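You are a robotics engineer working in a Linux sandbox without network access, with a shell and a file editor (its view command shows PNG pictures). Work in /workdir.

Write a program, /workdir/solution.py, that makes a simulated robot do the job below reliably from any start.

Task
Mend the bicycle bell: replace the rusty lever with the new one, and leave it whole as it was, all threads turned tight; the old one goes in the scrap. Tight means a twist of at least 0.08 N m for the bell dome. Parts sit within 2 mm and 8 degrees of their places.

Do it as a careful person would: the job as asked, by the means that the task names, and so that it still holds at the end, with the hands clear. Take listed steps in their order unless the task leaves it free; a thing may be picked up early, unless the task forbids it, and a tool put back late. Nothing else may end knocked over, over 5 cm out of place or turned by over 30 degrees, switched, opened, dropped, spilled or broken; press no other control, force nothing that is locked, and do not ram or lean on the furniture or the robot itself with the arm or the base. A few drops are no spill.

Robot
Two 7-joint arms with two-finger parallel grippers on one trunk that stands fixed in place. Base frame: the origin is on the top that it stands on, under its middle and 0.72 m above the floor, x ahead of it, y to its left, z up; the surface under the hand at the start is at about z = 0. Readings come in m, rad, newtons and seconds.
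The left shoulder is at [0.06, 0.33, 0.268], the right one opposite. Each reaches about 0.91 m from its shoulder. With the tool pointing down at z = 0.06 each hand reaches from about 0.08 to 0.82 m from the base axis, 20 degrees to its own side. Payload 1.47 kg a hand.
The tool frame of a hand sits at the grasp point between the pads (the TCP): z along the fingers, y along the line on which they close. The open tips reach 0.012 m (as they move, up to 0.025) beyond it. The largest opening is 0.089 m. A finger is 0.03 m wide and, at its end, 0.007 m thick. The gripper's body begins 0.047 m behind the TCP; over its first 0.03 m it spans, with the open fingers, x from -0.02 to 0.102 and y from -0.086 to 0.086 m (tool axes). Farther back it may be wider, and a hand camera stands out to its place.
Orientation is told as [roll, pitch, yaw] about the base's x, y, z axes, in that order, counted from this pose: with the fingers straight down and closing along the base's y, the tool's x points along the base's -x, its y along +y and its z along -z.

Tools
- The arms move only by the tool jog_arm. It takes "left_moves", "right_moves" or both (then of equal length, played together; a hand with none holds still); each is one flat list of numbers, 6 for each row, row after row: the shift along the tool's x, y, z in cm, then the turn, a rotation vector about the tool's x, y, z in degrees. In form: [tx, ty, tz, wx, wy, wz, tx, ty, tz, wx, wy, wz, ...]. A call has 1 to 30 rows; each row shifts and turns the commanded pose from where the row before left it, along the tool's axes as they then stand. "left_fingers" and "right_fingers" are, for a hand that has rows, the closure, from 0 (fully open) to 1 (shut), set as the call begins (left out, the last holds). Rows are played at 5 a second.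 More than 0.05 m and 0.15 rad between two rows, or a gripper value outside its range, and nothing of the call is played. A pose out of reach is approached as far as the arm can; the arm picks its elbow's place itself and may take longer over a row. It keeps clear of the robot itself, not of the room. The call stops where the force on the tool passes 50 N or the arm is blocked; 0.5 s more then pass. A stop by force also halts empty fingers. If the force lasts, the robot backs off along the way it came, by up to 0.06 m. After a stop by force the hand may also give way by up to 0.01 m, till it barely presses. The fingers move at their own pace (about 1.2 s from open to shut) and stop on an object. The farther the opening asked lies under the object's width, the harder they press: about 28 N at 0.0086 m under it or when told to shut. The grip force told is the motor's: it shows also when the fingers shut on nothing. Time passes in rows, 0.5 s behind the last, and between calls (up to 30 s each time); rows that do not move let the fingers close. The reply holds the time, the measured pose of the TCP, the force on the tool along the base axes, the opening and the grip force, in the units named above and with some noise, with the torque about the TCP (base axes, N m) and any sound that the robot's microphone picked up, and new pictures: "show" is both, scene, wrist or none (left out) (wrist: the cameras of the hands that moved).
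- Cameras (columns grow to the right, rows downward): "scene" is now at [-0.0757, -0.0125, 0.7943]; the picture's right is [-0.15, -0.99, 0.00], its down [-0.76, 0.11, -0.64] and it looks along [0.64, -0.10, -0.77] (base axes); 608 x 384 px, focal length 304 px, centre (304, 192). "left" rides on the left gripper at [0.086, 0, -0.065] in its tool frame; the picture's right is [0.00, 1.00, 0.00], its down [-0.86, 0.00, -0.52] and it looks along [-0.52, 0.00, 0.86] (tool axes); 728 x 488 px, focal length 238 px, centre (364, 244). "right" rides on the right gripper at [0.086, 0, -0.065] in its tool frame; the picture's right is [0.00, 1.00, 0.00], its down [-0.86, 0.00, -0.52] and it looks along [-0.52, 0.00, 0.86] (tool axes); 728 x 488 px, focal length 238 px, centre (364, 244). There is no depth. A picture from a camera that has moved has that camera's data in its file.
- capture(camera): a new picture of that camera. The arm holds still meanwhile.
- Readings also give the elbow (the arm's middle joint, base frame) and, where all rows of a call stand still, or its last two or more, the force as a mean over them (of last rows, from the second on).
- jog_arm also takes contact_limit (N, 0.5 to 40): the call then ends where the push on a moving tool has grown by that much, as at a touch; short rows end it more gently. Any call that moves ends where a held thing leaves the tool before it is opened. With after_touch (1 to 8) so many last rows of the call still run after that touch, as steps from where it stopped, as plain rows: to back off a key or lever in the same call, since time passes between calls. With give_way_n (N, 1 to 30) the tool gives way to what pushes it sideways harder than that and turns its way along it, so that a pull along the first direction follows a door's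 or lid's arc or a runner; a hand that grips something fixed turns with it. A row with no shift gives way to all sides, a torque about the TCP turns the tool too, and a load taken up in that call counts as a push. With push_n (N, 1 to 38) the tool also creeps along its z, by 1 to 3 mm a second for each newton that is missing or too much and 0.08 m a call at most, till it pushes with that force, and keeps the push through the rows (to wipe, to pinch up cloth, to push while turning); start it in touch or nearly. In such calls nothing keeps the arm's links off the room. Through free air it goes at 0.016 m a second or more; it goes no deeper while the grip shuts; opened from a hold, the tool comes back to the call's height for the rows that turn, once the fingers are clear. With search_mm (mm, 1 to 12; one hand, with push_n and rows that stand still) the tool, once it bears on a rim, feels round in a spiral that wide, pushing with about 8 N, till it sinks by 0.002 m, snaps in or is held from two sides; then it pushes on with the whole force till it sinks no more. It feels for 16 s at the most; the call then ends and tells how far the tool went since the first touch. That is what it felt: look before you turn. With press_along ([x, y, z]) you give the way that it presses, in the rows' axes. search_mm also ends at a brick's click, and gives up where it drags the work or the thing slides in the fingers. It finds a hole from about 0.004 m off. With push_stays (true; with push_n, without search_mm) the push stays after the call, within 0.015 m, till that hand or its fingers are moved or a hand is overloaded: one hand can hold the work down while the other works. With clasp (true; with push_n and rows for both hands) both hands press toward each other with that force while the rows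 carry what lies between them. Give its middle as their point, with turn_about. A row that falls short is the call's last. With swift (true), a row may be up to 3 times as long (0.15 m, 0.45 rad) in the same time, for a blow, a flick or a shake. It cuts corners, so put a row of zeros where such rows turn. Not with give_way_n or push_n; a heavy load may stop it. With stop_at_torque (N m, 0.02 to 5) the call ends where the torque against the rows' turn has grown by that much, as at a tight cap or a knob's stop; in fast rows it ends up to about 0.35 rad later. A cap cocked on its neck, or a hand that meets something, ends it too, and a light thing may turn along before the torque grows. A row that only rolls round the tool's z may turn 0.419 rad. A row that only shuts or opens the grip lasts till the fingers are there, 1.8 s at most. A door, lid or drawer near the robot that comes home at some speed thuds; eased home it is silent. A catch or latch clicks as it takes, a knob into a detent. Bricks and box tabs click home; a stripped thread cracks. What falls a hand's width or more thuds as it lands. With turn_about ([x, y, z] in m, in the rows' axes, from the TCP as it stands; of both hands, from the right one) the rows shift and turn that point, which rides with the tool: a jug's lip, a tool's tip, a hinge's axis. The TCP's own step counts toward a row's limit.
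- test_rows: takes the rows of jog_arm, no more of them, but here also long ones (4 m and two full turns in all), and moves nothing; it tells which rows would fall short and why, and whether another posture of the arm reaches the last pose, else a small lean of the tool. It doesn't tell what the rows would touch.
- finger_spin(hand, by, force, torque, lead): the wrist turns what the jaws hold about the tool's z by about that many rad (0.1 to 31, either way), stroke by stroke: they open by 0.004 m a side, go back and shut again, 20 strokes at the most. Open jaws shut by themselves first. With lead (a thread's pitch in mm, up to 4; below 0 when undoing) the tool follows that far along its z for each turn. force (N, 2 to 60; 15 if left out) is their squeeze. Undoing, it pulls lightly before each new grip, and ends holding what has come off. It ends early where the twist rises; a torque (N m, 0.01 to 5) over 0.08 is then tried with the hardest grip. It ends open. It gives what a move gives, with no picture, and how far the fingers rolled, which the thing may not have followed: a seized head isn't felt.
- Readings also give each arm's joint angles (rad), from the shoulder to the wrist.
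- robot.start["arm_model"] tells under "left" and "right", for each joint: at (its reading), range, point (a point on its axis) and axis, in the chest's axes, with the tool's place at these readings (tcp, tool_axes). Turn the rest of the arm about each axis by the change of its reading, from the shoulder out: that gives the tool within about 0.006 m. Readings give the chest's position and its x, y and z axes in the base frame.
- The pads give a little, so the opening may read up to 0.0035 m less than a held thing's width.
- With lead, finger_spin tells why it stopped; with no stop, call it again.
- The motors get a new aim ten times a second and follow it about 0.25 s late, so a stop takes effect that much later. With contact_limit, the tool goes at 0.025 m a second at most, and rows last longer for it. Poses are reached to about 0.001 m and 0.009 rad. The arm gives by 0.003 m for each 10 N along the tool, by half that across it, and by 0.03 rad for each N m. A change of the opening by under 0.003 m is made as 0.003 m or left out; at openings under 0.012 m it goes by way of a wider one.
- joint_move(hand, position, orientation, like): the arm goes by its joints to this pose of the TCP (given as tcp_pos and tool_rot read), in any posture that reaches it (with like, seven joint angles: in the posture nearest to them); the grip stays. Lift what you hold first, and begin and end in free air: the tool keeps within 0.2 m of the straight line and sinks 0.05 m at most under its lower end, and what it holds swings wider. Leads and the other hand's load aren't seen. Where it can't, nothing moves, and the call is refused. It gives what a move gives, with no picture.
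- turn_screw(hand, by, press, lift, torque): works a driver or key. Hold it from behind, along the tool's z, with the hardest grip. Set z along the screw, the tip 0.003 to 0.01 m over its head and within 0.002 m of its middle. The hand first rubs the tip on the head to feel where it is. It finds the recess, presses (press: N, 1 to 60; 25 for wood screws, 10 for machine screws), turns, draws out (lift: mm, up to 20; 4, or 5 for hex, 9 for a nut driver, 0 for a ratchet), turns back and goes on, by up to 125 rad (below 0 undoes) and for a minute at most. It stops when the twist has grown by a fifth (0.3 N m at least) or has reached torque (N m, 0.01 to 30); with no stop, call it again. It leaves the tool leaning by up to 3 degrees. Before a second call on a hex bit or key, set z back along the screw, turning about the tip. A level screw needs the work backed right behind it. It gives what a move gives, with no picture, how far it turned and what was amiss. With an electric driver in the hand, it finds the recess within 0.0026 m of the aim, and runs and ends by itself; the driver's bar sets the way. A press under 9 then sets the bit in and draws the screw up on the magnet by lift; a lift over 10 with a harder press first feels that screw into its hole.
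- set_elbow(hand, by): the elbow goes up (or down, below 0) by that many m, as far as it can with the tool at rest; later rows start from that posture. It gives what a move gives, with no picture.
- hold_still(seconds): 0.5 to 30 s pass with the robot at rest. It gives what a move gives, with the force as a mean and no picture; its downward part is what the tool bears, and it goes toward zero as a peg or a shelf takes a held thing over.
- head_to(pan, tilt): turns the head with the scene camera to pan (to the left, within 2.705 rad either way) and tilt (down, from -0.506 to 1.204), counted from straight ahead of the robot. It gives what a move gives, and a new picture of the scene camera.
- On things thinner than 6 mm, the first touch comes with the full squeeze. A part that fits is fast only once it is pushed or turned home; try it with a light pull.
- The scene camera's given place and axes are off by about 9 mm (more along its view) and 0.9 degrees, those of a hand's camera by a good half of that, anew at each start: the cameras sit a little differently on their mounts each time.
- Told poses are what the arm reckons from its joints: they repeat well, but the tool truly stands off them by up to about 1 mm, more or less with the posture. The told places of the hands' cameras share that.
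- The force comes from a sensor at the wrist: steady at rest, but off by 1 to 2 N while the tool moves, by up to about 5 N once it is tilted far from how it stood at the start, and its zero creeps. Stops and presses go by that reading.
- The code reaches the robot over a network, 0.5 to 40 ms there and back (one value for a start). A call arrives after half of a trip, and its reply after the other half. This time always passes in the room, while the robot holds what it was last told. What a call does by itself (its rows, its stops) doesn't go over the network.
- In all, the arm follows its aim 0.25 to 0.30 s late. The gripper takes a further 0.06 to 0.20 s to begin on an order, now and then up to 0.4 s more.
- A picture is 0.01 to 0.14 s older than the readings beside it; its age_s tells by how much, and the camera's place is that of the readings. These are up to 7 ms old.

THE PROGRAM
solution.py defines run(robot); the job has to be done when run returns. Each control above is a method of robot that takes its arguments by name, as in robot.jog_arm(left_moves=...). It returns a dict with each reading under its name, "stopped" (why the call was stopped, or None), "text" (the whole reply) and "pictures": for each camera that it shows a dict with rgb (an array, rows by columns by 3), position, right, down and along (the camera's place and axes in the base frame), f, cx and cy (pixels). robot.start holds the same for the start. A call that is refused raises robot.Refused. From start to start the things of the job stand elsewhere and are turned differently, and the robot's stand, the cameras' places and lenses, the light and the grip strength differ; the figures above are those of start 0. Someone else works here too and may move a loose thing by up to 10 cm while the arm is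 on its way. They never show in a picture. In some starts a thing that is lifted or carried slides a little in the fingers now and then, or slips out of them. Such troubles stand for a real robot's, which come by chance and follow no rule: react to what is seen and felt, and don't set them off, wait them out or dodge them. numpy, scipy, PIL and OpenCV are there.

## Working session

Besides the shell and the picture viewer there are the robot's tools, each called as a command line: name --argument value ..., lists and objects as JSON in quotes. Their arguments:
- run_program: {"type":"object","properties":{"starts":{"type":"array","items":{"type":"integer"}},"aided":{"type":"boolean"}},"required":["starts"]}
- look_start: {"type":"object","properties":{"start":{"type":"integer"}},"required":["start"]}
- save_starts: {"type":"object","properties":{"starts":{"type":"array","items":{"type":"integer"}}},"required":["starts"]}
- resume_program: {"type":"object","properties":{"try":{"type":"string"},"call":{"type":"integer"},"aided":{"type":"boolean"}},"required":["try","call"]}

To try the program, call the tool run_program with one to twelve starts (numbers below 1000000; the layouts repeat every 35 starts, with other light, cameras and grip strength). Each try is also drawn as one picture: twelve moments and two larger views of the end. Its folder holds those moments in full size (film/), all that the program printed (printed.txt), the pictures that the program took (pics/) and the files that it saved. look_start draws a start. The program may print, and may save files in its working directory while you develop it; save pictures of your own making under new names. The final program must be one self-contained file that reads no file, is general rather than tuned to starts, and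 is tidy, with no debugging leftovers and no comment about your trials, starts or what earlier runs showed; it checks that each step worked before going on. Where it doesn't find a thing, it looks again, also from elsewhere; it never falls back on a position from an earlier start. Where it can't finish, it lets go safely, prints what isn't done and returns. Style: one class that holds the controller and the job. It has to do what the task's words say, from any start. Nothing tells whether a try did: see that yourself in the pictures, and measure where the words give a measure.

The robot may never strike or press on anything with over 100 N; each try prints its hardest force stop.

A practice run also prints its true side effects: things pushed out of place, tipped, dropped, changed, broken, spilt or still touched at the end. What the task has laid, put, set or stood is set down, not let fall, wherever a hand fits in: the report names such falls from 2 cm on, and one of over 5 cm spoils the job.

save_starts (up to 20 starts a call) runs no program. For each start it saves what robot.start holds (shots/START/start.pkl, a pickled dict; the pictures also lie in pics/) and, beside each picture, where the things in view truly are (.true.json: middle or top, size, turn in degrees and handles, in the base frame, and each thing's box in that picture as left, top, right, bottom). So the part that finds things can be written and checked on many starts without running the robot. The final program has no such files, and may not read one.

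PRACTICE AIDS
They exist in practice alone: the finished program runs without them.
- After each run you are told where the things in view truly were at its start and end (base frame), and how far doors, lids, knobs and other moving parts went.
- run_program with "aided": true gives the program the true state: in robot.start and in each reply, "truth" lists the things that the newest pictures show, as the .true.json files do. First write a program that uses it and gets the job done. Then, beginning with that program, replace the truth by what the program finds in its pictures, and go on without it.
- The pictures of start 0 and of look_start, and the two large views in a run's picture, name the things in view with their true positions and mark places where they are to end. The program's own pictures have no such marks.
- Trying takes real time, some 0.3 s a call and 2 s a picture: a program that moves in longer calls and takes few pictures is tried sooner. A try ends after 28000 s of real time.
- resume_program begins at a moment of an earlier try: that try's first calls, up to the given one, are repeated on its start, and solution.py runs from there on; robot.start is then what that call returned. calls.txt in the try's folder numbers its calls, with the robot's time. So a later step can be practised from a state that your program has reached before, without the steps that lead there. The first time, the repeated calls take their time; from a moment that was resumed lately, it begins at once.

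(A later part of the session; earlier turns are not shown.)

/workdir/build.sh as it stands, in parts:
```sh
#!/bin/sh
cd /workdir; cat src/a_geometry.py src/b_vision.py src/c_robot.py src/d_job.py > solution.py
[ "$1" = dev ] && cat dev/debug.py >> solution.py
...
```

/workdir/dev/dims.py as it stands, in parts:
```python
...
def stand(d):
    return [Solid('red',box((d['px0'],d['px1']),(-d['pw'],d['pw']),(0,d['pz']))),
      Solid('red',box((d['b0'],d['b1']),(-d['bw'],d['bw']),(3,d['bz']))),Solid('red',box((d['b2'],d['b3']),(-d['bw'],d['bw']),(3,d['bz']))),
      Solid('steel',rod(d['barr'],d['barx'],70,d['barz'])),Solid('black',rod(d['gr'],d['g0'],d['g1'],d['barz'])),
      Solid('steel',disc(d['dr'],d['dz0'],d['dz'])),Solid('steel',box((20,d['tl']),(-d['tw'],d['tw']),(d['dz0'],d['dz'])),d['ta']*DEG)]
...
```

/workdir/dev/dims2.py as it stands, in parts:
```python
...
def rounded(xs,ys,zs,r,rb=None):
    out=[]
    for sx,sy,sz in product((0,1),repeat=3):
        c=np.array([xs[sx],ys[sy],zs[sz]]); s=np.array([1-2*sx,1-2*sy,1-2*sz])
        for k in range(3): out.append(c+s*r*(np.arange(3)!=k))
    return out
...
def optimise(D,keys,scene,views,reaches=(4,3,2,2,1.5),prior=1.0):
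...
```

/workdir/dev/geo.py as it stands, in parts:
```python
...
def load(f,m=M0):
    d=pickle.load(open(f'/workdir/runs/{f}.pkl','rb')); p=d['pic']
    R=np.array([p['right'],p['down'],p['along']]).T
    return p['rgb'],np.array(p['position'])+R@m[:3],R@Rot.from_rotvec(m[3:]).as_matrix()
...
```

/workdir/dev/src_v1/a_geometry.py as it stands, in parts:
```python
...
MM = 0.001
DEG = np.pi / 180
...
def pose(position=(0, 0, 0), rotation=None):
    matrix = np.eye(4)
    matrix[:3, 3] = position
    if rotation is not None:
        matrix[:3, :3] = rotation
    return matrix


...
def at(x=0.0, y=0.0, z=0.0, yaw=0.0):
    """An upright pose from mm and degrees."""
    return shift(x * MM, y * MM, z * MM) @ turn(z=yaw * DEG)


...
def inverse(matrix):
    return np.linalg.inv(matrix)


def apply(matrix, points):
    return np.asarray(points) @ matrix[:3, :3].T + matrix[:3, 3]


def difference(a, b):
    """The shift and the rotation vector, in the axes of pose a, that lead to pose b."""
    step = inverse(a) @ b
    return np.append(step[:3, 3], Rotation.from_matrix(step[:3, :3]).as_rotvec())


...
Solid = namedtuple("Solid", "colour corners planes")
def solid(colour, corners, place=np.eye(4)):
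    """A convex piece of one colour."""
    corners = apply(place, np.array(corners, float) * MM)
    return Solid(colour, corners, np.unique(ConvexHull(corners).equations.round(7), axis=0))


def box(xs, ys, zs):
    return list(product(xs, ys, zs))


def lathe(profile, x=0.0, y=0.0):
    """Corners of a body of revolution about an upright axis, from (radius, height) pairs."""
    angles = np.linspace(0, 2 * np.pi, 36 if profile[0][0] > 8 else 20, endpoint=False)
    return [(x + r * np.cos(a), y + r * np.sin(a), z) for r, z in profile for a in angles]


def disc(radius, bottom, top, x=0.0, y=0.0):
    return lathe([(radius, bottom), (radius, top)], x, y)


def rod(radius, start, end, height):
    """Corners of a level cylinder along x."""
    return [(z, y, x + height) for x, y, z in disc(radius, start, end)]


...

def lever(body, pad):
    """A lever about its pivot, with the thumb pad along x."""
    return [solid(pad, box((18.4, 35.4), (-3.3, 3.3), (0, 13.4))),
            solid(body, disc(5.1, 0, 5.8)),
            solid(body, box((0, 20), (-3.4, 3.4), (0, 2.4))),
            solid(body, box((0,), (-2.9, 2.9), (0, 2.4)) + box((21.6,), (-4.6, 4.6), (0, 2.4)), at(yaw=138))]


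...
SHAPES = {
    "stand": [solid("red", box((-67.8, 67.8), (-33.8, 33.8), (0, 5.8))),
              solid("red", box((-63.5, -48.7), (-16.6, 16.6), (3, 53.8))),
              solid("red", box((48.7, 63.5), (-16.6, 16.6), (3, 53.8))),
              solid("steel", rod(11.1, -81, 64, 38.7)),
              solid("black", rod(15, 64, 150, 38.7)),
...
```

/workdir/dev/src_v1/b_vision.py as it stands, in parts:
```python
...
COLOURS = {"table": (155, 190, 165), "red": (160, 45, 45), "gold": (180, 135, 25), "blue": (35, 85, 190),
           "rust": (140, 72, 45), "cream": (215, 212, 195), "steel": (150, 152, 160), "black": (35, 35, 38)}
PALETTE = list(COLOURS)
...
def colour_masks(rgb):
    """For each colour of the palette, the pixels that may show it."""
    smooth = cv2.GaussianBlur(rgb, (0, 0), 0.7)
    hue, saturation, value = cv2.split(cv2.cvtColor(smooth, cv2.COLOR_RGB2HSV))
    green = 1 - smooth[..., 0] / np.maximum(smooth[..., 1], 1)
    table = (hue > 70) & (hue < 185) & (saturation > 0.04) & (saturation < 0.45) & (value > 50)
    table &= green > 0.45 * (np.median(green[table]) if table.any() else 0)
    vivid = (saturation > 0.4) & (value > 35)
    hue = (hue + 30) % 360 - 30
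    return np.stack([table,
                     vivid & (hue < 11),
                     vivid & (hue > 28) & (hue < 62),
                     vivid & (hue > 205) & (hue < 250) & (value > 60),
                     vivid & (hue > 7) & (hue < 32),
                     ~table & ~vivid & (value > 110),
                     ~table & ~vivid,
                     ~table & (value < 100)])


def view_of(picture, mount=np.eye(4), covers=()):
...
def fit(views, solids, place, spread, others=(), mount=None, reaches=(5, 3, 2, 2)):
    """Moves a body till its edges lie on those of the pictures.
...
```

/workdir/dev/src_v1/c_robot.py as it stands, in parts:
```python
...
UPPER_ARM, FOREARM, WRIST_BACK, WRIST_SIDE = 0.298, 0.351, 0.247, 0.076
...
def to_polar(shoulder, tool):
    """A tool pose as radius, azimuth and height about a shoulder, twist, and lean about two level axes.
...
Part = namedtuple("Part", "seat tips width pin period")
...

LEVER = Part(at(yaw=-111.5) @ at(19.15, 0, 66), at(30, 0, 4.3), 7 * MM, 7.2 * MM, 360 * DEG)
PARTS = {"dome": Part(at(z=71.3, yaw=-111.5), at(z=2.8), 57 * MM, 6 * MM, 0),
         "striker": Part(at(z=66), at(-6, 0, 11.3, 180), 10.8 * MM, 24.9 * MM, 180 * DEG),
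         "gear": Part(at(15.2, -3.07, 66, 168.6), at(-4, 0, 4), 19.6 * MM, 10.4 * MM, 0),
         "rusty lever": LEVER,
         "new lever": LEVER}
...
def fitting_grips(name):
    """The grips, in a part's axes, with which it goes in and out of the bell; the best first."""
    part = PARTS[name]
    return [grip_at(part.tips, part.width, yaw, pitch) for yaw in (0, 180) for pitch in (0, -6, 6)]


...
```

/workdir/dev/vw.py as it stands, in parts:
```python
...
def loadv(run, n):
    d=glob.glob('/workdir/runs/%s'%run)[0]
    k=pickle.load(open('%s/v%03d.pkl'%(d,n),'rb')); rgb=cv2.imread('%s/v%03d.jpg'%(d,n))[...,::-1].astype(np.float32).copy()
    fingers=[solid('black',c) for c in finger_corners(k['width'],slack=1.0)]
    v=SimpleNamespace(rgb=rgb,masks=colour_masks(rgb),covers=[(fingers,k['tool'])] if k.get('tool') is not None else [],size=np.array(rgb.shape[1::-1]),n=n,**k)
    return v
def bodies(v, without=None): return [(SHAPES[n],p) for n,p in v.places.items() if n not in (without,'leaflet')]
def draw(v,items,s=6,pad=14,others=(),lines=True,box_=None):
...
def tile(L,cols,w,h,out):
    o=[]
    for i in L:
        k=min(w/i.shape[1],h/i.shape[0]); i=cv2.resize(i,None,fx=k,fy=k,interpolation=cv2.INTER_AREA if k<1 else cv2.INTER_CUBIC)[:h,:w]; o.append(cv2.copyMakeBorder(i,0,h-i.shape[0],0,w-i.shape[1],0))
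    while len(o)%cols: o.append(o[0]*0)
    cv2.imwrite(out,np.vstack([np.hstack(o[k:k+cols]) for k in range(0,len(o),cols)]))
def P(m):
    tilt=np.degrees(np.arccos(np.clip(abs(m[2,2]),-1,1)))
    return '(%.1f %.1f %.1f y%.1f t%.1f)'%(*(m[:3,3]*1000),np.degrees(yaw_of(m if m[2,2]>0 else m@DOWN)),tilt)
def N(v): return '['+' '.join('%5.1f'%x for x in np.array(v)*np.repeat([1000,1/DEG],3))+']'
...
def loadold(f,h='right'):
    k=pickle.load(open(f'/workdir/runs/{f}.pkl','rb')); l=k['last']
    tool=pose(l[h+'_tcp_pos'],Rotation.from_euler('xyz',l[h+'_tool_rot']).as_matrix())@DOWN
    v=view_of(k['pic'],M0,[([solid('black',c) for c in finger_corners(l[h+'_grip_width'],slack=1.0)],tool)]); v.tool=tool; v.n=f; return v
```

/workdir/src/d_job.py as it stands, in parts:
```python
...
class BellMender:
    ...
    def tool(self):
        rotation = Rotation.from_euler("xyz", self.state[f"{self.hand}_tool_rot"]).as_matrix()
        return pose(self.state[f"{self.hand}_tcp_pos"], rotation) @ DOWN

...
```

View /workdir/view/a.png

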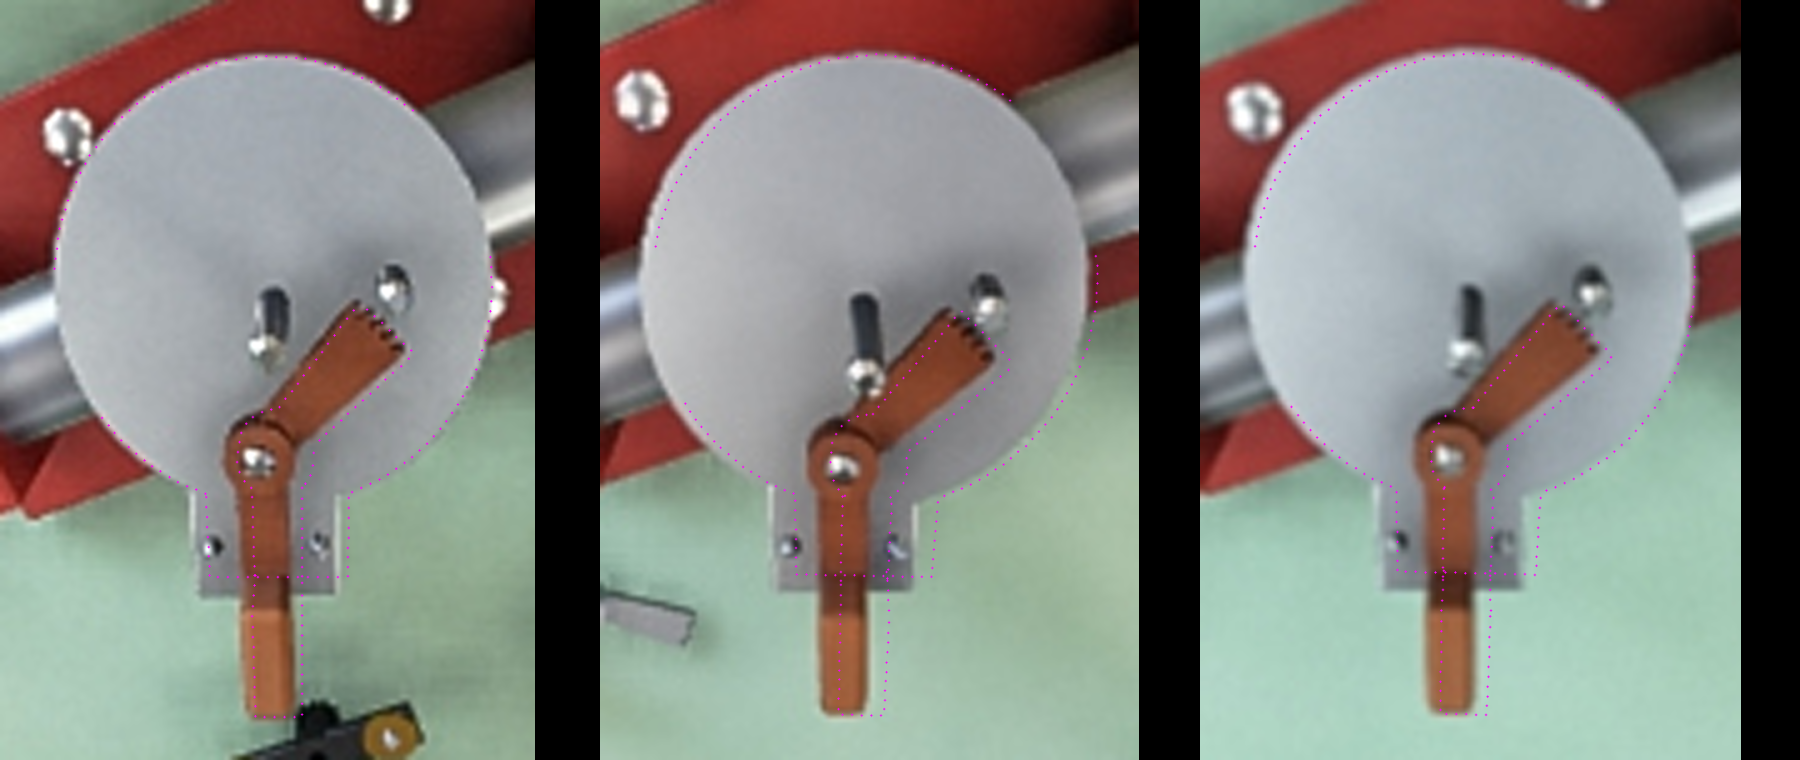

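```bash
cd /workdir && cat > /tmp/a.py <<'EOF'
exec(open('/workdir/dev/vw.py').read())
L=[]
for i in range(5):
    v=loadold('009_start0/e%d'%i); print(P(v.tool))
    L+=[draw(v,[(SHAPES['stand'][5:],at(550.5,-70))],pad=6,lines=False)]
v=loadv('015_start0',24); L+=[draw(v,[(SHAPES['new lever'],v.places['new lever']),(SHAPES['stand'][5:],v.places['stand'])],pad=6,others=bodies(v,'new lever'))]
tile(L,3,600,600,'/workdir/view/a.png')
EOF
python3 /tmp/a.py
```

```text
(628.6 -103.5 109.4 y-23.0 t0.2)
(601.4 -92.6 108.7 y-22.9 t28.4)
(575.6 -136.6 102.6 y-68.7 t17.1)
(518.3 -150.7 110.1 y-111.2 t0.1)
(549.7 -69.7 109.4 y-111.2 t0.1)
```

View /workdir/view/a.png

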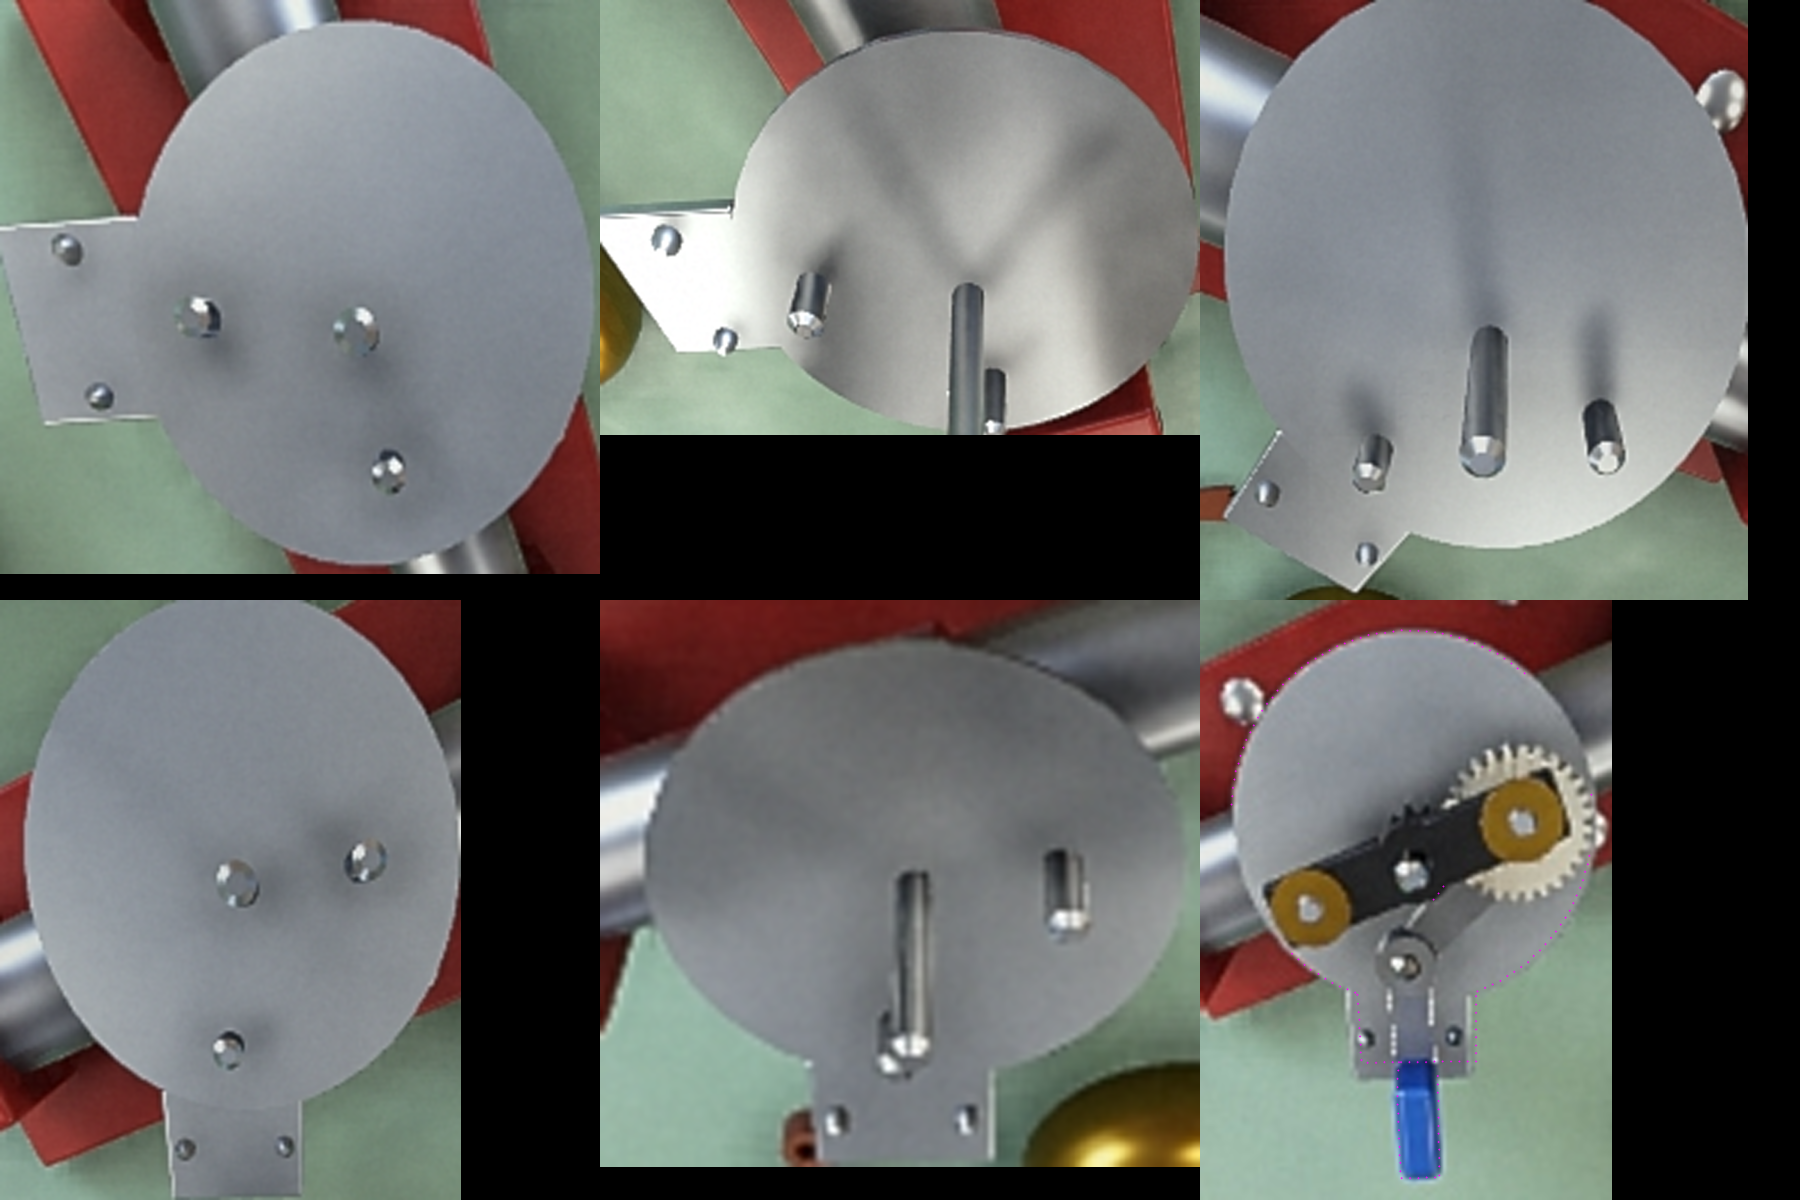

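```bash
cd /workdir && cat > dev/dims3.py <<'EOF'
exec(open('/workdir/dev/dims2.py').read().split("if __name__")[0])
from functools import lru_cache
import dis
groups=[('e',f'009_start0/e{i}') for i in range(5)]+[('g',f'009_start0/g{i}') for i in range(5)]+[('in',f'008_start0/in{i}') for i in range(6)]+[('ts',f'009_start0/ts{i}') for i in range(3)]+[('tg',f'009_start0/tg{i}') for i in range(3)]
views=[loadold(f) for g,f in groups]
D=dict(X=550.5,Y=-70,Z=0,A=0,R=28,px=-8.2,py=-17.3,ta=-110,tl=22,tw=10,la=-110,gx=15.2,gy=-3.07,pr=2,h0=25,h1=8,h2=11,
 G=10.3,gz=8,gh=4.45,ghz=12,gho=2.2,sbar=21.8,sbw=5,sz0=13.7,sz1=16.6,boss=5.6,bossz=17.4,wx=16.1,wr=5.6,wz0=16.8,wz1=18.4,pin=4.9,sho=2.2,SX=470,SY=-280,SA=0,GX=411,GY=-280,ka=0,
 hub=5,hz=6,aw=3.5,az=2.4,p0=18.3,p1=36,pw=3.5,ph=14,r=1.2,sa=135,sl=22.3,w0=3,w1=4.75,px0=-67.8,px1=67.8,plw=33.8,plz=5.8)
for i in range(len(views)): D['u%d'%i]=D['v%d'%i]=0
@lru_cache(5000)
def S(col,kind,*a):
    if kind=='disc': return solid(col,disc(*a))
    if kind=='box': return solid(col,box(*a))
    if kind=='pin': r,h,x,y=a; return solid(col,lathe([(r,66),(r,65+h),(r-.9,66+h)],x,y))
    if kind=='round': return solid(col,rounded(*a))
    if kind=='sec': w0,w1,sl,z0,z1,sa=a; return solid(col,box((0,),(-w0,w0),(z0,z1))+box((sl,),(-w1,w1),(z0,z1)),at(yaw=sa))
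def mv(so,T): return [Solid(p.colour,apply(T,p.corners),p.planes@inverse(T)) for p in so]
def base(d): return [S('red','box',(d['px0'],d['px1']),(-d['plw'],d['plw']),(0,d['plz'])),S('steel','disc',d['R'],65.9,66),*mv([S('steel','box',(0,d['tl']),(-d['tw'],d['tw']),(65.9,66))],at(d['px'],d['py'],0,d['ta'])),
   S('cream','pin',d['pr'],d['h0'],0,0),S('cream','pin',d['pr'],d['h1'],d['px'],d['py']),S('cream','pin',d['pr'],d['h2'],d['gx'],d['gy'])]
def lev(d): return [S('rust','round',(d['p0'],d['p1']),(-d['pw'],d['pw']),(0,d['ph']),d['r']),S('rust','disc',d['hub'],0,d['hz']),S('rust','box',(0,20),(-d['aw'],d['aw']),(0,d['az'])),S('rust','sec',d['w0'],d['w1'],d['sl'],0,d['az'],d['sa'])]
def gear(d,h): return [S('cream','disc',d['G'],d['gz']-2.5,d['gz']),S('cream','disc',d['gh'],0,d['ghz'])]+[S('black','disc',d['gho'],d['ghz'],d['ghz']+.05)]*h
def strk(d,h): return [S('gold','disc',d['wr'],d['wz0'],d['wz1'],s*d['wx']) for s in(-1,1)]+[S('black','box',(-d['sbar'],d['sbar']),(-d['sbw'],d['sbw']),(d['sz0'],d['sz1'])),S('black','disc',d['boss'],d['sz0'],d['bossz']),S('black','disc',d['pin'],0,d['sz0'])]+[S('steel','disc',d['sho'],d['bossz'],d['bossz']+.05)]*0
def scene(d,i):
    g=groups[i][0]; c=views[i].camera; off=pose(c[:3,0]*d['u%d'%i]*.3*MM+c[:3,1]*d['v%d'%i]*.3*MM); B=off@at(d['X'],d['Y'],d['Z'],d['A'])
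    if g=='ts': return strk(d,1),off@at(d['SX'],d['SY'],d['Z'],d['SA']),[]
    if g=='tg': return gear(d,1),off@at(d['GX'],d['GY'],d['Z']),[]
    so=base(d)
    if g!='e': so+=mv(lev(d),at(d['px'],d['py'],66,d['la']))+mv(gear(d,0),at(d['gx'],d['gy'],66))
    if g=='in': so+=mv(strk(d,0),at(0,0,66,d['ka']))
    return so,B,[(SHAPES['stand'][1:5],B)]
D=optimise(D,[k for k in D if k not in('sho',)],scene,views,reaches=(6,4,3,2,2),prior=.7)
pickle.dump(D,open('/tmp/D3.pkl','wb'))
tile([draw(v,[(scene(D,i)[0][(groups[i][0][0]!='t'):],scene(D,i)[1])],pad=6) for i,v in enumerate(views) if i in(0,1,2,4,5,7,10,12,16,17,19,20)],4,470,470,'/workdir/view/a.png')
EOF
time python3 dev/dims3.py
```

```text
6 rms 1.11 9401
4 rms 0.78 9391
3 rms 0.65 9398
2 rms 0.50 9417
2 rms 0.50 9423
{'X': 550.93, 'Y': -69.18, 'Z': 0.39, 'A': -0.08, 'R': 28.28, 'px': -9.06, 'py': -17.13, 'ta': -110.1, 'tl': 22.91, 'tw': 10.46, 'la': -110.01, 'gx': 15.28, 'gy': -3.18, 'pr': 1.99, 'h0': 25.17, 'h1': 8.05, 'h2': 9.53, 'G': 10.68, 'gz': 8.56, 'gh': 2.61, 'ghz': 12.18, 'gho': 2.09, 'sbar': 21.94, 'sbw': 4.93, 'sz0': 13.62, 'sz1': 16.37, 'boss': 5.67, 'bossz': 17.3, 'wx': 16.14, 'wr': 5.61, 'wz0': 16.73, 'wz1': 18.35, 'pin': 4.93, 'SX': 471.57, 'SY': -278.79, 'SA': -0.09, 'GX': 412.81, 'GY': -279.94, 'ka': -0.02, 'hub': 4.82, 'hz': 6.17, 'aw': 3.46, 'az': 2.53, 'p0': 18.16, 'p1': 36.07, 'pw': 3.42, 'ph': 14.06, 'r': 1.32, 'sa': 134.87, 'sl': 22.31, 'w0': 2.97, 'w1': 4.65, 'px0': -67.9, 'px1': 68.15, 'plw': 33.96, 'plz': 5.4, 'u0': -0.53, 'v0': 1.51, 'u1': 0.1, 'v1': 1.76, 'u2': 1.25, 'v2': 1.18, 'u3': 3.45, 'v3': -0.39, 'u4': 3.25, 'v4': 2.2, 'u5': -0.11, 'v5': 1.29, 'u6': 0.72, 'v6': 1.04, 'u7': 2.26, 'v7': 0.76, 'u8': 4.53, 'v8': -0.98, 'u9': 3.02, 'v9': 2.11, 'u10': 0.18, 'v10': 0.01, 'u11': 1.13, 'v11':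 -0.37, 'u12': 2.25, 'v12': -1.56, 'u13': 2.12, 'v13': -0.77, 'u14': 2.42, 'v14': 0.96, 'u15': 0.92, 'v15': -0.78, 'u16': 0.3, 'v16': 0.5, 'u17': -0.8, 'v17': -0.46, 'u18': -0.11, 'v18': 2.12, 'u19': 0.54, 'v19': 0.5, 'u20': -0.72, 'v20': -2.41, 'u21': 0.14, 'v21': 1.25}
real	2m11.437s
user	2m15.279s
sys	0m0.471s
```

View /workdir/view/a.png

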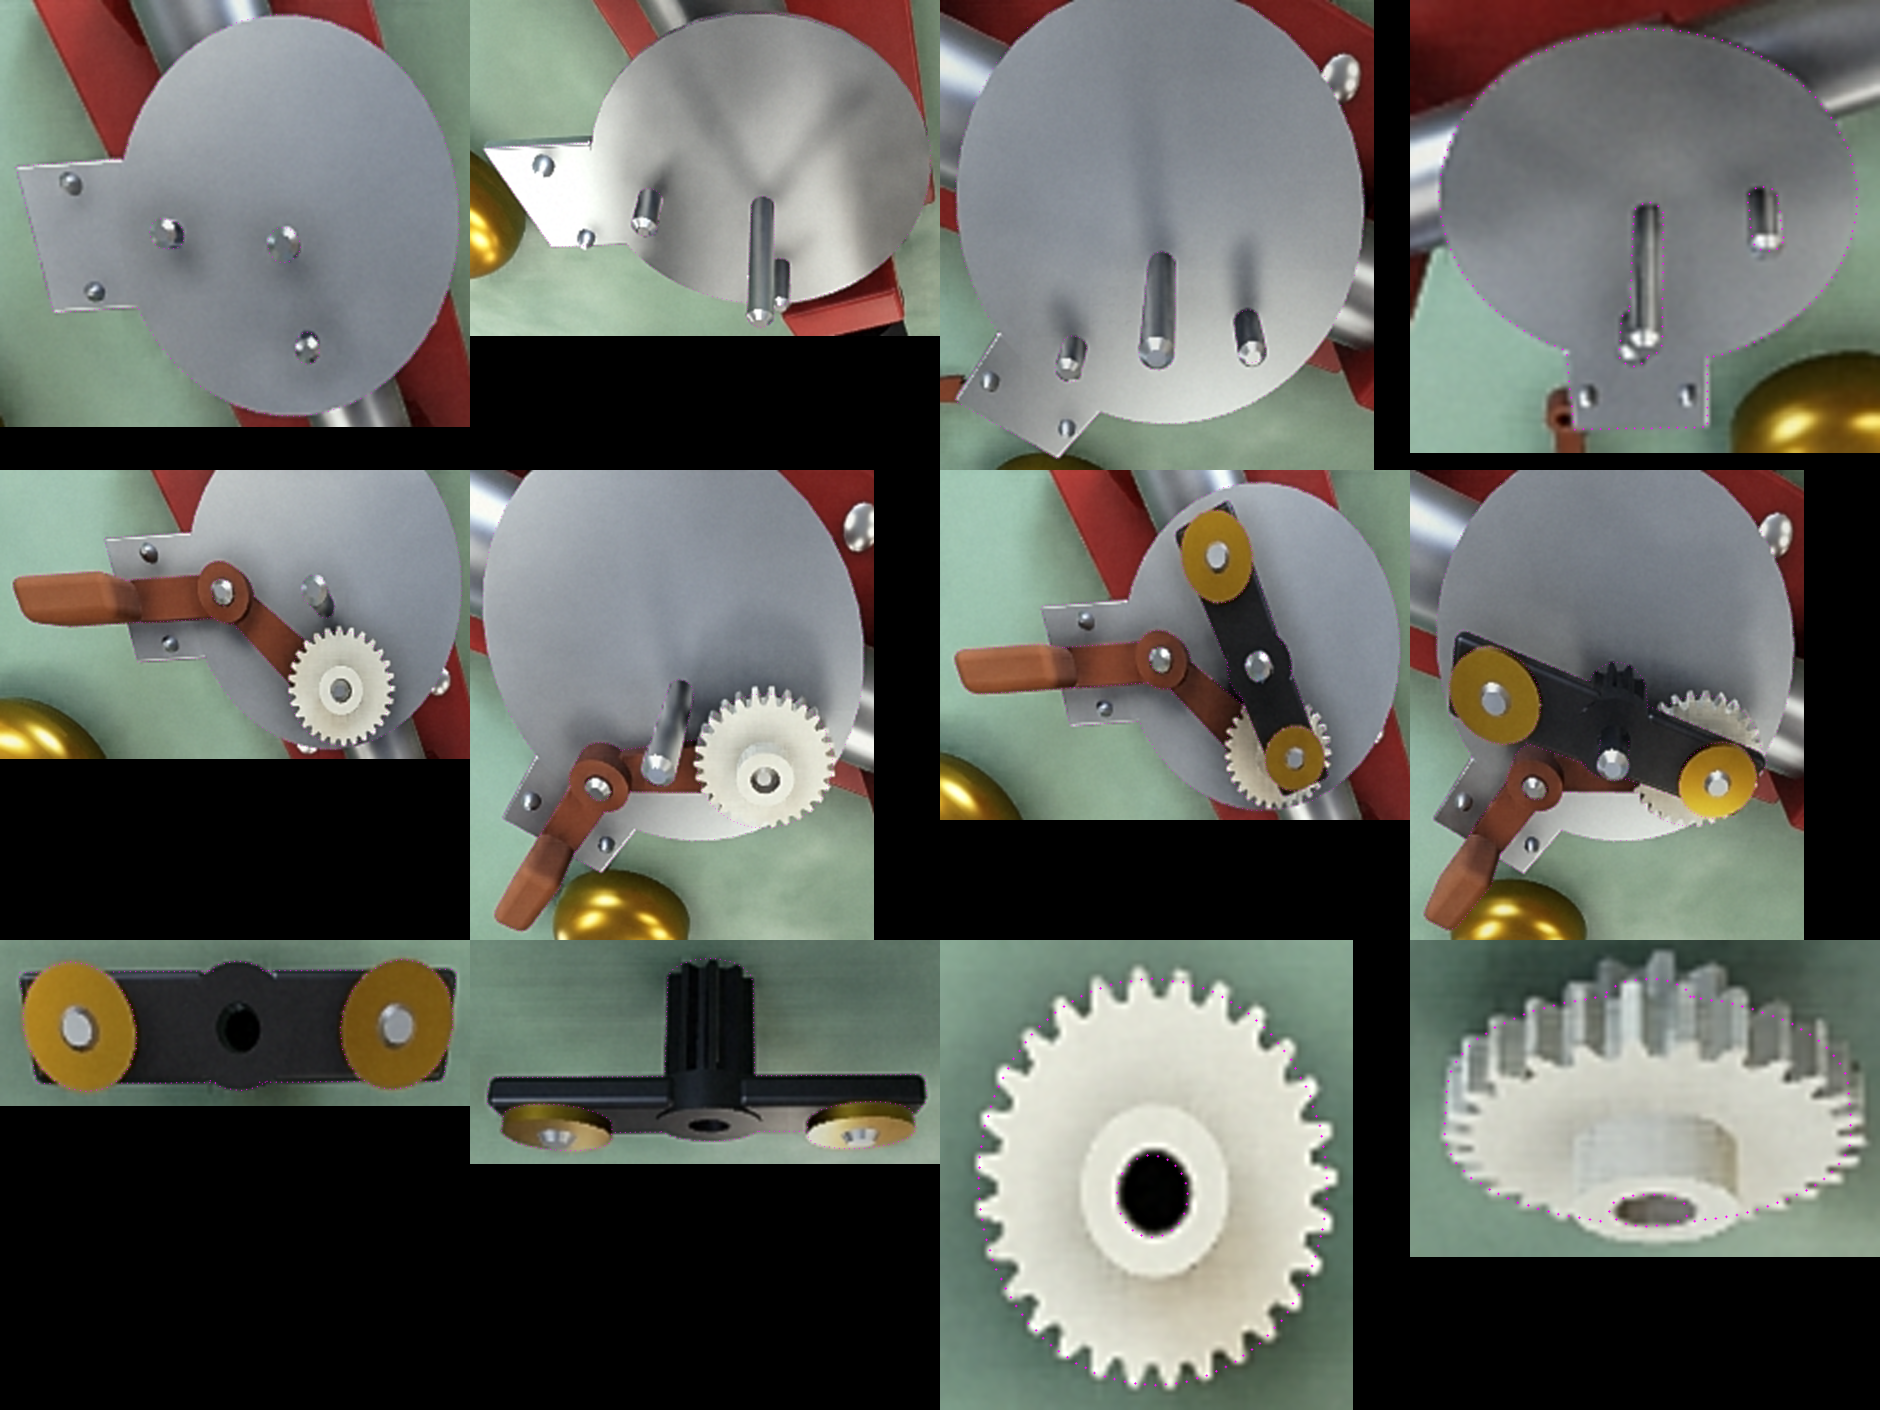

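```bash
cd /workdir && python3 - <<'EOF'
import re
p='src/a_geometry.py'; s=open(p).read()
i=s.index('def lever(body, pad):')
s=s[:i]+'''def lever(pad, body, skin):
    """A lever about its pivot, with the thumb pad along x. Of its body only a skin below the top is drawn."""
    arm, hub = (max(2.5 - skin, 0), 2.5), (max(6.1 - skin, 0), 6.1)
    return [solid(pad, block((18.2, 36), (-3.45, 3.45), (0, 14), 1.25)),
            solid(body, disc(4.9, *hub)),
            solid("hole", disc(2.1, 6.1, 6.15)),
            solid(body, box((0, 20), (-3.5, 3.5), arm)),
            solid(body, box((0,), (-3, 3), arm) + box((22.3,), (-4.7, 4.7), arm), at(yaw=135))]


def pin(height, place):
    return solid("chrome", lathe([(2, 0), (2, height - 1), (1.1, height)]), place)


# The places of the parts in the stand.
POST, PIVOT, AXLE = at(z=66), at(-9.06, -17.13, 66, -110), at(15.28, -3.18, 66, 168.5)
CAP = at(z=71.3, yaw=-110)

DOME = lathe([(29, 0), (29, 10), (27.5, 13.9), (22, 20.5), (12, 24.8), (2, 25.3)])
RACK = [solid("red", box((-68, 68), (-34, 34), (0, 5.8))),
        solid("red", box((-63.5, -48.7), (-16.6, 16.6), (3, 53.8))),
        solid("red", box((48.7, 63.5), (-16.6, 16.6), (3, 53.8))),
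        solid("steel", rod(11.1, -81, 64, 38.7)),
        solid("black", rod(15, 64, 150, 38.7))]
BASE = [solid("steel", disc(28.25, -0.5, 0), POST),
        solid("steel", box((0, 22.9), (-10.4, 10.4), (-0.5, 0)), PIVOT),
        pin(25.1, POST), pin(8, PIVOT), pin(10.4, AXLE)]

# The first solid of each thing has the colour by which it is looked for.
# The sides of the new lever mirror the table, so only its top is drawn.
SHAPES = {
    "stand": RACK + BASE,
    "bell": [solid("gold", DOME, CAP), *RACK, *BASE],
    "dome": [solid("gold", DOME)],
    "striker": [solid("gold", disc(5.6, 16.7, 18.35, 16.1)),
                solid("gold", disc(5.6, 16.7, 18.35, -16.1)),
                solid("black", box((-21.9, 21.9), (-4.95, 4.95), (13.6, 16.4))),
                solid("black", disc(5.6, 13.6, 17.3)),
                solid("hole", disc(2.1, 17.3, 17.35)),
                solid("black", disc(4.9, 0, 13.6))],
    "gear": [solid("cream", disc(10.6, 6, 8.5)), solid("cream", disc(4.45, 0, 12.1)), solid("hole", disc(2.1, 12.1, 12.15))],
    "rusty lever": lever("rust", "rust", 10),
    "new lever": lever("blue", "chrome", 0.1),
    "tray": [solid("gold", box((-55, 55), (-50, 50), (0, 4))),
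             *(solid("gold", box((52 * s, 55 * s), (-50, 50), (0, 24))) for s in (-1, 1)),
             *(solid("gold", box((-55, 55), (47 * s, 50 * s), (0, 24))) for s in (-1, 1))],
    "leaflet": [solid("cream", box((-210, 210), (-97, 97), (0,)) + box((-210, 210), (55, 65), (265,)))],
}
'''
s=s.replace('''def lathe(profile''','''def block(xs, ys, zs, bevel):
    """Corners of a box with bevelled edges."""
    inner = [(low + bevel, high - bevel) for low, high in (xs, ys, zs)]
    return box(xs, inner[1], inner[2]) + box(inner[0], ys, inner[2]) + box(inner[0], inner[1], zs)


def lathe(profile''')
open(p,'w').write(s)
p='src/b_vision.py'; s=open(p).read()
s=s.replace('''"steel": (150, 152, 160), "black": (35, 35, 38)}''','''"steel": (150, 152, 160), "chrome": (150, 150, 155),
           "black": (35, 35, 38), "hole": (5, 5, 5)}''')
s=s.replace('''                     ~table & ~vivid,
                     ~table & (value < 100)])''','''                     ~table & ~vivid,
                     ~table,
                     ~table & (value < 100),
                     value >= 0])''')
open(p,'w').write(s)
p='src/c_robot.py'; s=open(p).read()
s=s.replace('LEVER = Part(at(yaw=-111.5) @ at(19.15, 0, 66), at(30, 0, 4.3), 7 * MM, 7.2 * MM, 360 * DEG)','LEVER = Part(PIVOT, at(30, 0, 4.3), 7 * MM, 8 * MM, 360 * DEG)')
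s=s.replace('Part(at(z=71.3, yaw=-111.5),','Part(CAP,').replace('Part(at(z=66),','Part(POST,').replace('Part(at(15.2, -3.07, 66, 168.6),','Part(AXLE,')
open(p,'w').write(s)
EOF
cat > /tmp/a.py <<'EOF'
exec(open('/workdir/dev/vw.py').read())
import pickle
st=pickle.load(open('/workdir/shots/1/start.pkl','rb'))
print(st['arm_model']['right']['point'][1], st['chest position'])
sh=np.add(st['arm_model']['right']['point'][1],st['chest position'])
B=at(280,-300,0,-90)
for n in PARTS:
    for g in fitting_grips(n)[:3]:
        T=B@PARTS[n].seat@g.tool
        back=T[:3,3]-WRIST_BACK*T[:3,2]; o=(back-sh)*[1,1,0]; o-=(o@T[:3,2])*T[:3,2]; w=back-WRIST_SIDE*o/np.linalg.norm(o)
        print(n,P(T),np.round(to_polar(sh,T),2),round(np.linalg.norm(w-sh),3))
L=[]
for run in ('015_start0','018_start1','018_start2'):
  for n in range(8,40):
    try: v=loadv(run,n)
    except FileNotFoundError: break
    if v.load and v.load!='rusty lever':
        g=[g for g in fitting_grips(v.load)]; g=min(g,key=lambda g:np.abs(difference(inverse(g.tool),v.held)[3:5]).sum()+abs(difference(inverse(g.tool),v.held)[5]))
        T=v.tool@inverse(g.tool)
        for sp in ((3,0.5,0.3,0.5,1,2),(3,1,3,1,5,3)):
            F,sh_,_=fit([v],SHAPES[v.load],T,sp,bodies(v),reaches=(8,4,2,2)); print(run,n,v.load,'%.2f'%sh_,N(difference(T,F)),end='  |  ')
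        print(v.truth[{'dome':'bell dome','gear':'double gear'}.get(v.load,v.load)]['tilt'])
        if v.load!='dome': L+=[draw(v,[(SHAPES[v.load],F)],pad=6,others=bodies(v))]
tile(L,6,290,440,'/workdir/view/a.png')
EOF
python3 /tmp/a.py | cut -c1-200; grep -n "q3" runs/018_start1/log.txt | sed -n 18,30p | cut -c1-150
```

```text
[0.06, -0.33, 0.0] [0.0001, 0.0, 0.2683]
dome (280.0 -300.0 96.2 y160.0 t0.0) [0.22 0.14 0.1  2.66 0.   0.  ] 0.164
dome (282.2 -300.8 97.6 y160.0 t6.0) [0.22 0.13 0.1  2.66 0.05 0.09] 0.19
dome (277.8 -299.2 97.6 y160.0 t6.0) [ 0.22  0.14  0.1   2.65 -0.05 -0.09] 0.14
striker (280.0 -294.0 102.8 y90.0 t0.0) [ 0.22  0.16  0.1   1.41  0.   -0.  ] 0.168
striker (280.0 -296.7 104.3 y90.0 t6.0) [ 0.22  0.15  0.1   1.42  0.1  -0.02] 0.165
striker (280.0 -291.3 104.3 y90.0 t6.0) [ 0.22  0.17  0.1   1.4  -0.1   0.02] 0.175
gear (276.0 -319.2 95.7 y78.5 t0.0) [ 0.22  0.05  0.1   1.32  0.   -0.  ] 0.159
gear (275.5 -321.8 97.1 y78.5 t6.0) [ 0.22  0.04  0.1   1.33  0.1  -0.02] 0.154
gear (276.6 -316.6 97.1 y78.5 t6.0) [ 0.22  0.06  0.1   1.31 -0.1   0.03] 0.168
rusty lever (234.7 -280.7 95.7 y160.0 t0.0) [0.18 0.28 0.1  2.52 0.   0.  ] 0.129
rusty lever (237.2 -281.6 97.1 y160.0 t6.0) [0.18 0.27 0.1  2.53 0.06 0.09] 0.153
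rusty lever (232.2 -279.8 97.1 y160.0 t6.0) [ 0.18  0.28  0.1   2.51 -0.06 -0.08] 0.108
new lever (234.7 -280.7 95.7 y160.0 t0.0) [0.18 0.28 0.1  2.52 0.   0.  ] 0.129
new lever (237.2 -281.6 97.1 y160.0 t6.0) [0.18 0.27 0.1  2.53 0.06 0.09] 0.153
new lever (232.2 -279.8 97.1 y160.0 t6.0) [ 0.18  0.28  0.1   2.51 -0.06 -0.08] 0.108
015_start0 8 dome 1.00 [ -0.2   0.7  -0.5  -0.0   1.4   0.5]  |  015_start0 8 dome 1.00 [  0.2   0.7  -0.9   0.1   0.8   1.0]  |  0
015_start0 10 striker 0.90 [ -0.3   0.0  -0.0  -0.0  -0.5  -0.3]  |  015_start0 10 striker 0.89 [ -0.2   0.0  -0.0  -0.1  -0.6  -0.3]  |  0
015_start0 11 gear 0.86 [  1.0  -0.3  -0.0   0.1   0.3  -0.0]  |  015_start0 11 gear 0.63 [  0.0  -0.3   0.0   0.1   4.5  -0.2]  |  0
015_start0 16 new lever 0.71 [ -0.0  -0.1   0.0   0.1  -0.0   0.1]  |  015_start0 16 new lever 0.86 [ -2.2   0.1   3.0   0.2   2.0   0.2]  |  0
015_start0 17 new lever 0.76 [ -1.0   0.4  -0.1  -0.1   0.6   0.0]  |  015_start0 17 new lever 0.76 [ -2.5   0.6   1.8  -0.5   2.1  -0.3]  |  1
015_start0 19 gear 0.83 [  0.4  -0.3  -0.0   0.1   0.2  -0.2]  |  015_start0 19 gear 0.88 [  0.3  -0.5  -0.1   0.2   1.1   0.4]  |  0
015_start0 20 gear 0.79 [  0.1  -0.1  -0.0   0.0   0.2  -0.1]  |  015_start0 20 gear 0.86 [ -0.3  -0.2   0.0  -0.1   2.1  -0.1]  |  2
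015_start0 22 striker 0.85 [ -1.6   0.3  -0.0  -0.1   0.0   0.2]  |  015_start0 22 striker 0.85 [ -1.6   0.3  -0.1  -0.2   0.1   0.1]  |  0
015_start0 23 striker 0.88 [ -1.2   0.5  -0.0  -0.1  -0.1   0.1]  |  015_start0 23 striker 0.88 [ -1.5   0.5  -0.2  -0.2   0.0  -0.0]  |  0
015_start0 27 dome 0.98 [ -1.6   0.3  -0.1  -0.0   0.4   0.5]  |  015_start0 27 dome 0.98 [ -1.6   0.3  -0.0  -0.0   0.5   0.9]  |  0
015_start0 28 dome 0.96 [ -1.5   0.5  -0.0  -0.1   0.6   0.6]  |  015_start0 28 dome 0.99 [ -1.7   0.5   0.1  -0.1   0.9   1.3]  |  1
018_start1 8 dome 0.88 [ -0.1  -0.6   0.9   0.1  -1.3  -0.3]  |  018_start1 8 dome 0.94 [ -1.2  -0.8   1.8   0.1   0.2   0.2]  |  0
018_start1 10 striker 0.80 [  0.4  -0.1   0.0   0.0   0.6   1.1]  |  018_start1 10 striker 0.85 [ -1.5  -0.1  -0.1   0.1   4.3   1.3]  |  5
018_start1 11 gear 0.95 [  1.2   0.4   0.0  -0.1  -0.3  -0.1]  |  018_start1 11 gear 1.00 [  0.6   0.5   0.7  -0.1  -0.5   0.2]  |  0
018_start1 16 new lever 0.11 [ -1.8  -0.5  -0.0   0.0  -0.1   0.4]  |  018_start1 16 new lever 0.15 [ -0.6  -1.1  -0.8   0.0  -0.9   1.7]  |  0
018_start1 18 new lever 0.87 [  0.7  -0.4  -0.0  -0.1  -0.5   1.0]  |  018_start1 18 new lever 0.86 [ -2.1  -0.4   2.9  -0.7   1.4   0.8]  |  0
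018_start1 19 new lever 0.67 [ -1.0  -0.7   0.2  -0.1  -1.2  -0.5]  |  018_start1 19 new lever 0.75 [ -2.5  -1.1   2.6  -0.7   1.1   0.8]  |  0
018_start2 8 dome 0.78 [ -2.4  -0.4   1.1   0.1   1.9   0.1]  |  018_start2 8 dome 0.90 [ -0.8  -0.5   2.4  -0.1  -0.2   0.1]  |  0
018_start2 10 striker 0.90 [ -1.2   0.3   0.0  -0.1   0.2   0.8]  |  018_start2 10 striker 0.90 [ -1.0   0.3   0.2  -0.2   0.1   0.7]  |  0
018_start2 11 gear 0.98 [  0.0  -0.1  -0.0   0.0   0.1  -0.1]  |  018_start2 11 gear 0.93 [ -0.5  -0.1   0.3   0.0   1.3   0.1]  |  0
018_start2 16 new lever 0.85 [ -0.4  -0.5  -0.1  -0.1   0.1   1.0]  |  018_start2 16 new lever 0.81 [ -2.6  -0.4   2.4  -0.9   1.8   0.7]  |  0
018_start2 17 new lever 0.61 [ -1.5  -0.5   0.1  -0.1  -0.9  -1.2]  |  018_start2 17 new lever 0.68 [ -2.8  -0.8   2.4  -0.2   1.2  -0.1]  |  1
55:  36   53.1       . r jog_a 3 {'right_fingers': 0.24} (279.0 -299.1 155.9 y159.5 t0.1) F [ 0.1  0.  -0.1] Tz -0.01 w68.3 q3 -0.59  
56:  37   54.1       . r jog_a 2  (279.0 -298.6 124.6 y160.1 t0.4) F [ 0.2 -0.1  0.1] Tz -0.01 w68.3 q3 -0.67  
58:  38   55.8       . r jog_a 6 {'contact_limit': 4, 'right_fingers': 0.24} (280.0 -299.6 96.4 y160.1 t0.2) F [0.1 0.  0.2] Tz 0.0 w68.3 q3 -0.73  
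59:  39   57.2       . r jog_a 1 {'right_fingers': 0.47} (279.8 -299.9 96.4 y160.1 t0.2) F [-0.1 -0.1  0.2] Tz 0.01 w57.1 q3 -0.73  
61:  40   58.8       . r jog_a 3 {'right_fingers': 0.24} (279.8 -299.7 96.5 y114.5 t0.0) F [ 0.  -0.2  0. ] Tz -0.01 w68.3 q3 -0.58  
62:  41   59.5       . r jog_a 1  (279.6 -299.8 96.3 y114.7 t0.0) F [ 0.1 -0.2  0. ] Tz 0.0 w68.3 q3 -0.58  
63:  42   61.7       . r jog_a 5 {'right_fingers': 0.47} (279.6 -300.1 95.7 y-155.1 t0.2) F [ 1.5 -0.9 -0.2] Tz -0.02 w57.6 q3 -0.88  
64:  43   62.7       . r jog_a 4 {'contact_limit': 2.5} (279.6 -300.1 95.7 y-155.0 t0.2) F [ 0.4 -0.1 -0.2] Tz 0.02 w57.6 q3 -0.88 stopped in row 2 (r
65:  44   64.7       . r jog_a 5 {'right_fingers': 0.24} (278.9 -299.4 95.6 y114.6 t0.2) F [ 0.2  0.  -0.2] Tz -0.01 w68.0 q3 -0.57  
66:  45   66.8       . r jog_a 5 {'right_fingers': 0.47} (279.2 -300.1 96.1 y-154.8 t0.2) F [-1.5 -2.9  1.6] Tz -0.02 w57.6 q3 -0.88  
67:  46   68.0       . r jog_a 4 {'contact_limit': 2.5} (279.2 -300.1 96.1 y-154.8 t0.2) F [ 0.3 -0.1  0.1] Tz 0.01 w57.6 q3 -0.88 stopped in row 3 (r
68:  47   70.0       . r jog_a 5 {'right_fingers': 0.24} (279.4 -299.8 95.1 y114.3 t0.4) F [ 0.1  0.  -0.2] Tz -0.01 w67.7 q3 -0.58  
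69:  48   70.7       . r jog_a 1  (278.6 -298.9 96.6 y115.0 t0.4) F [ 0.4 -0.2 -0.1] Tz 0.0 w68.0 q3 -0.58  
```

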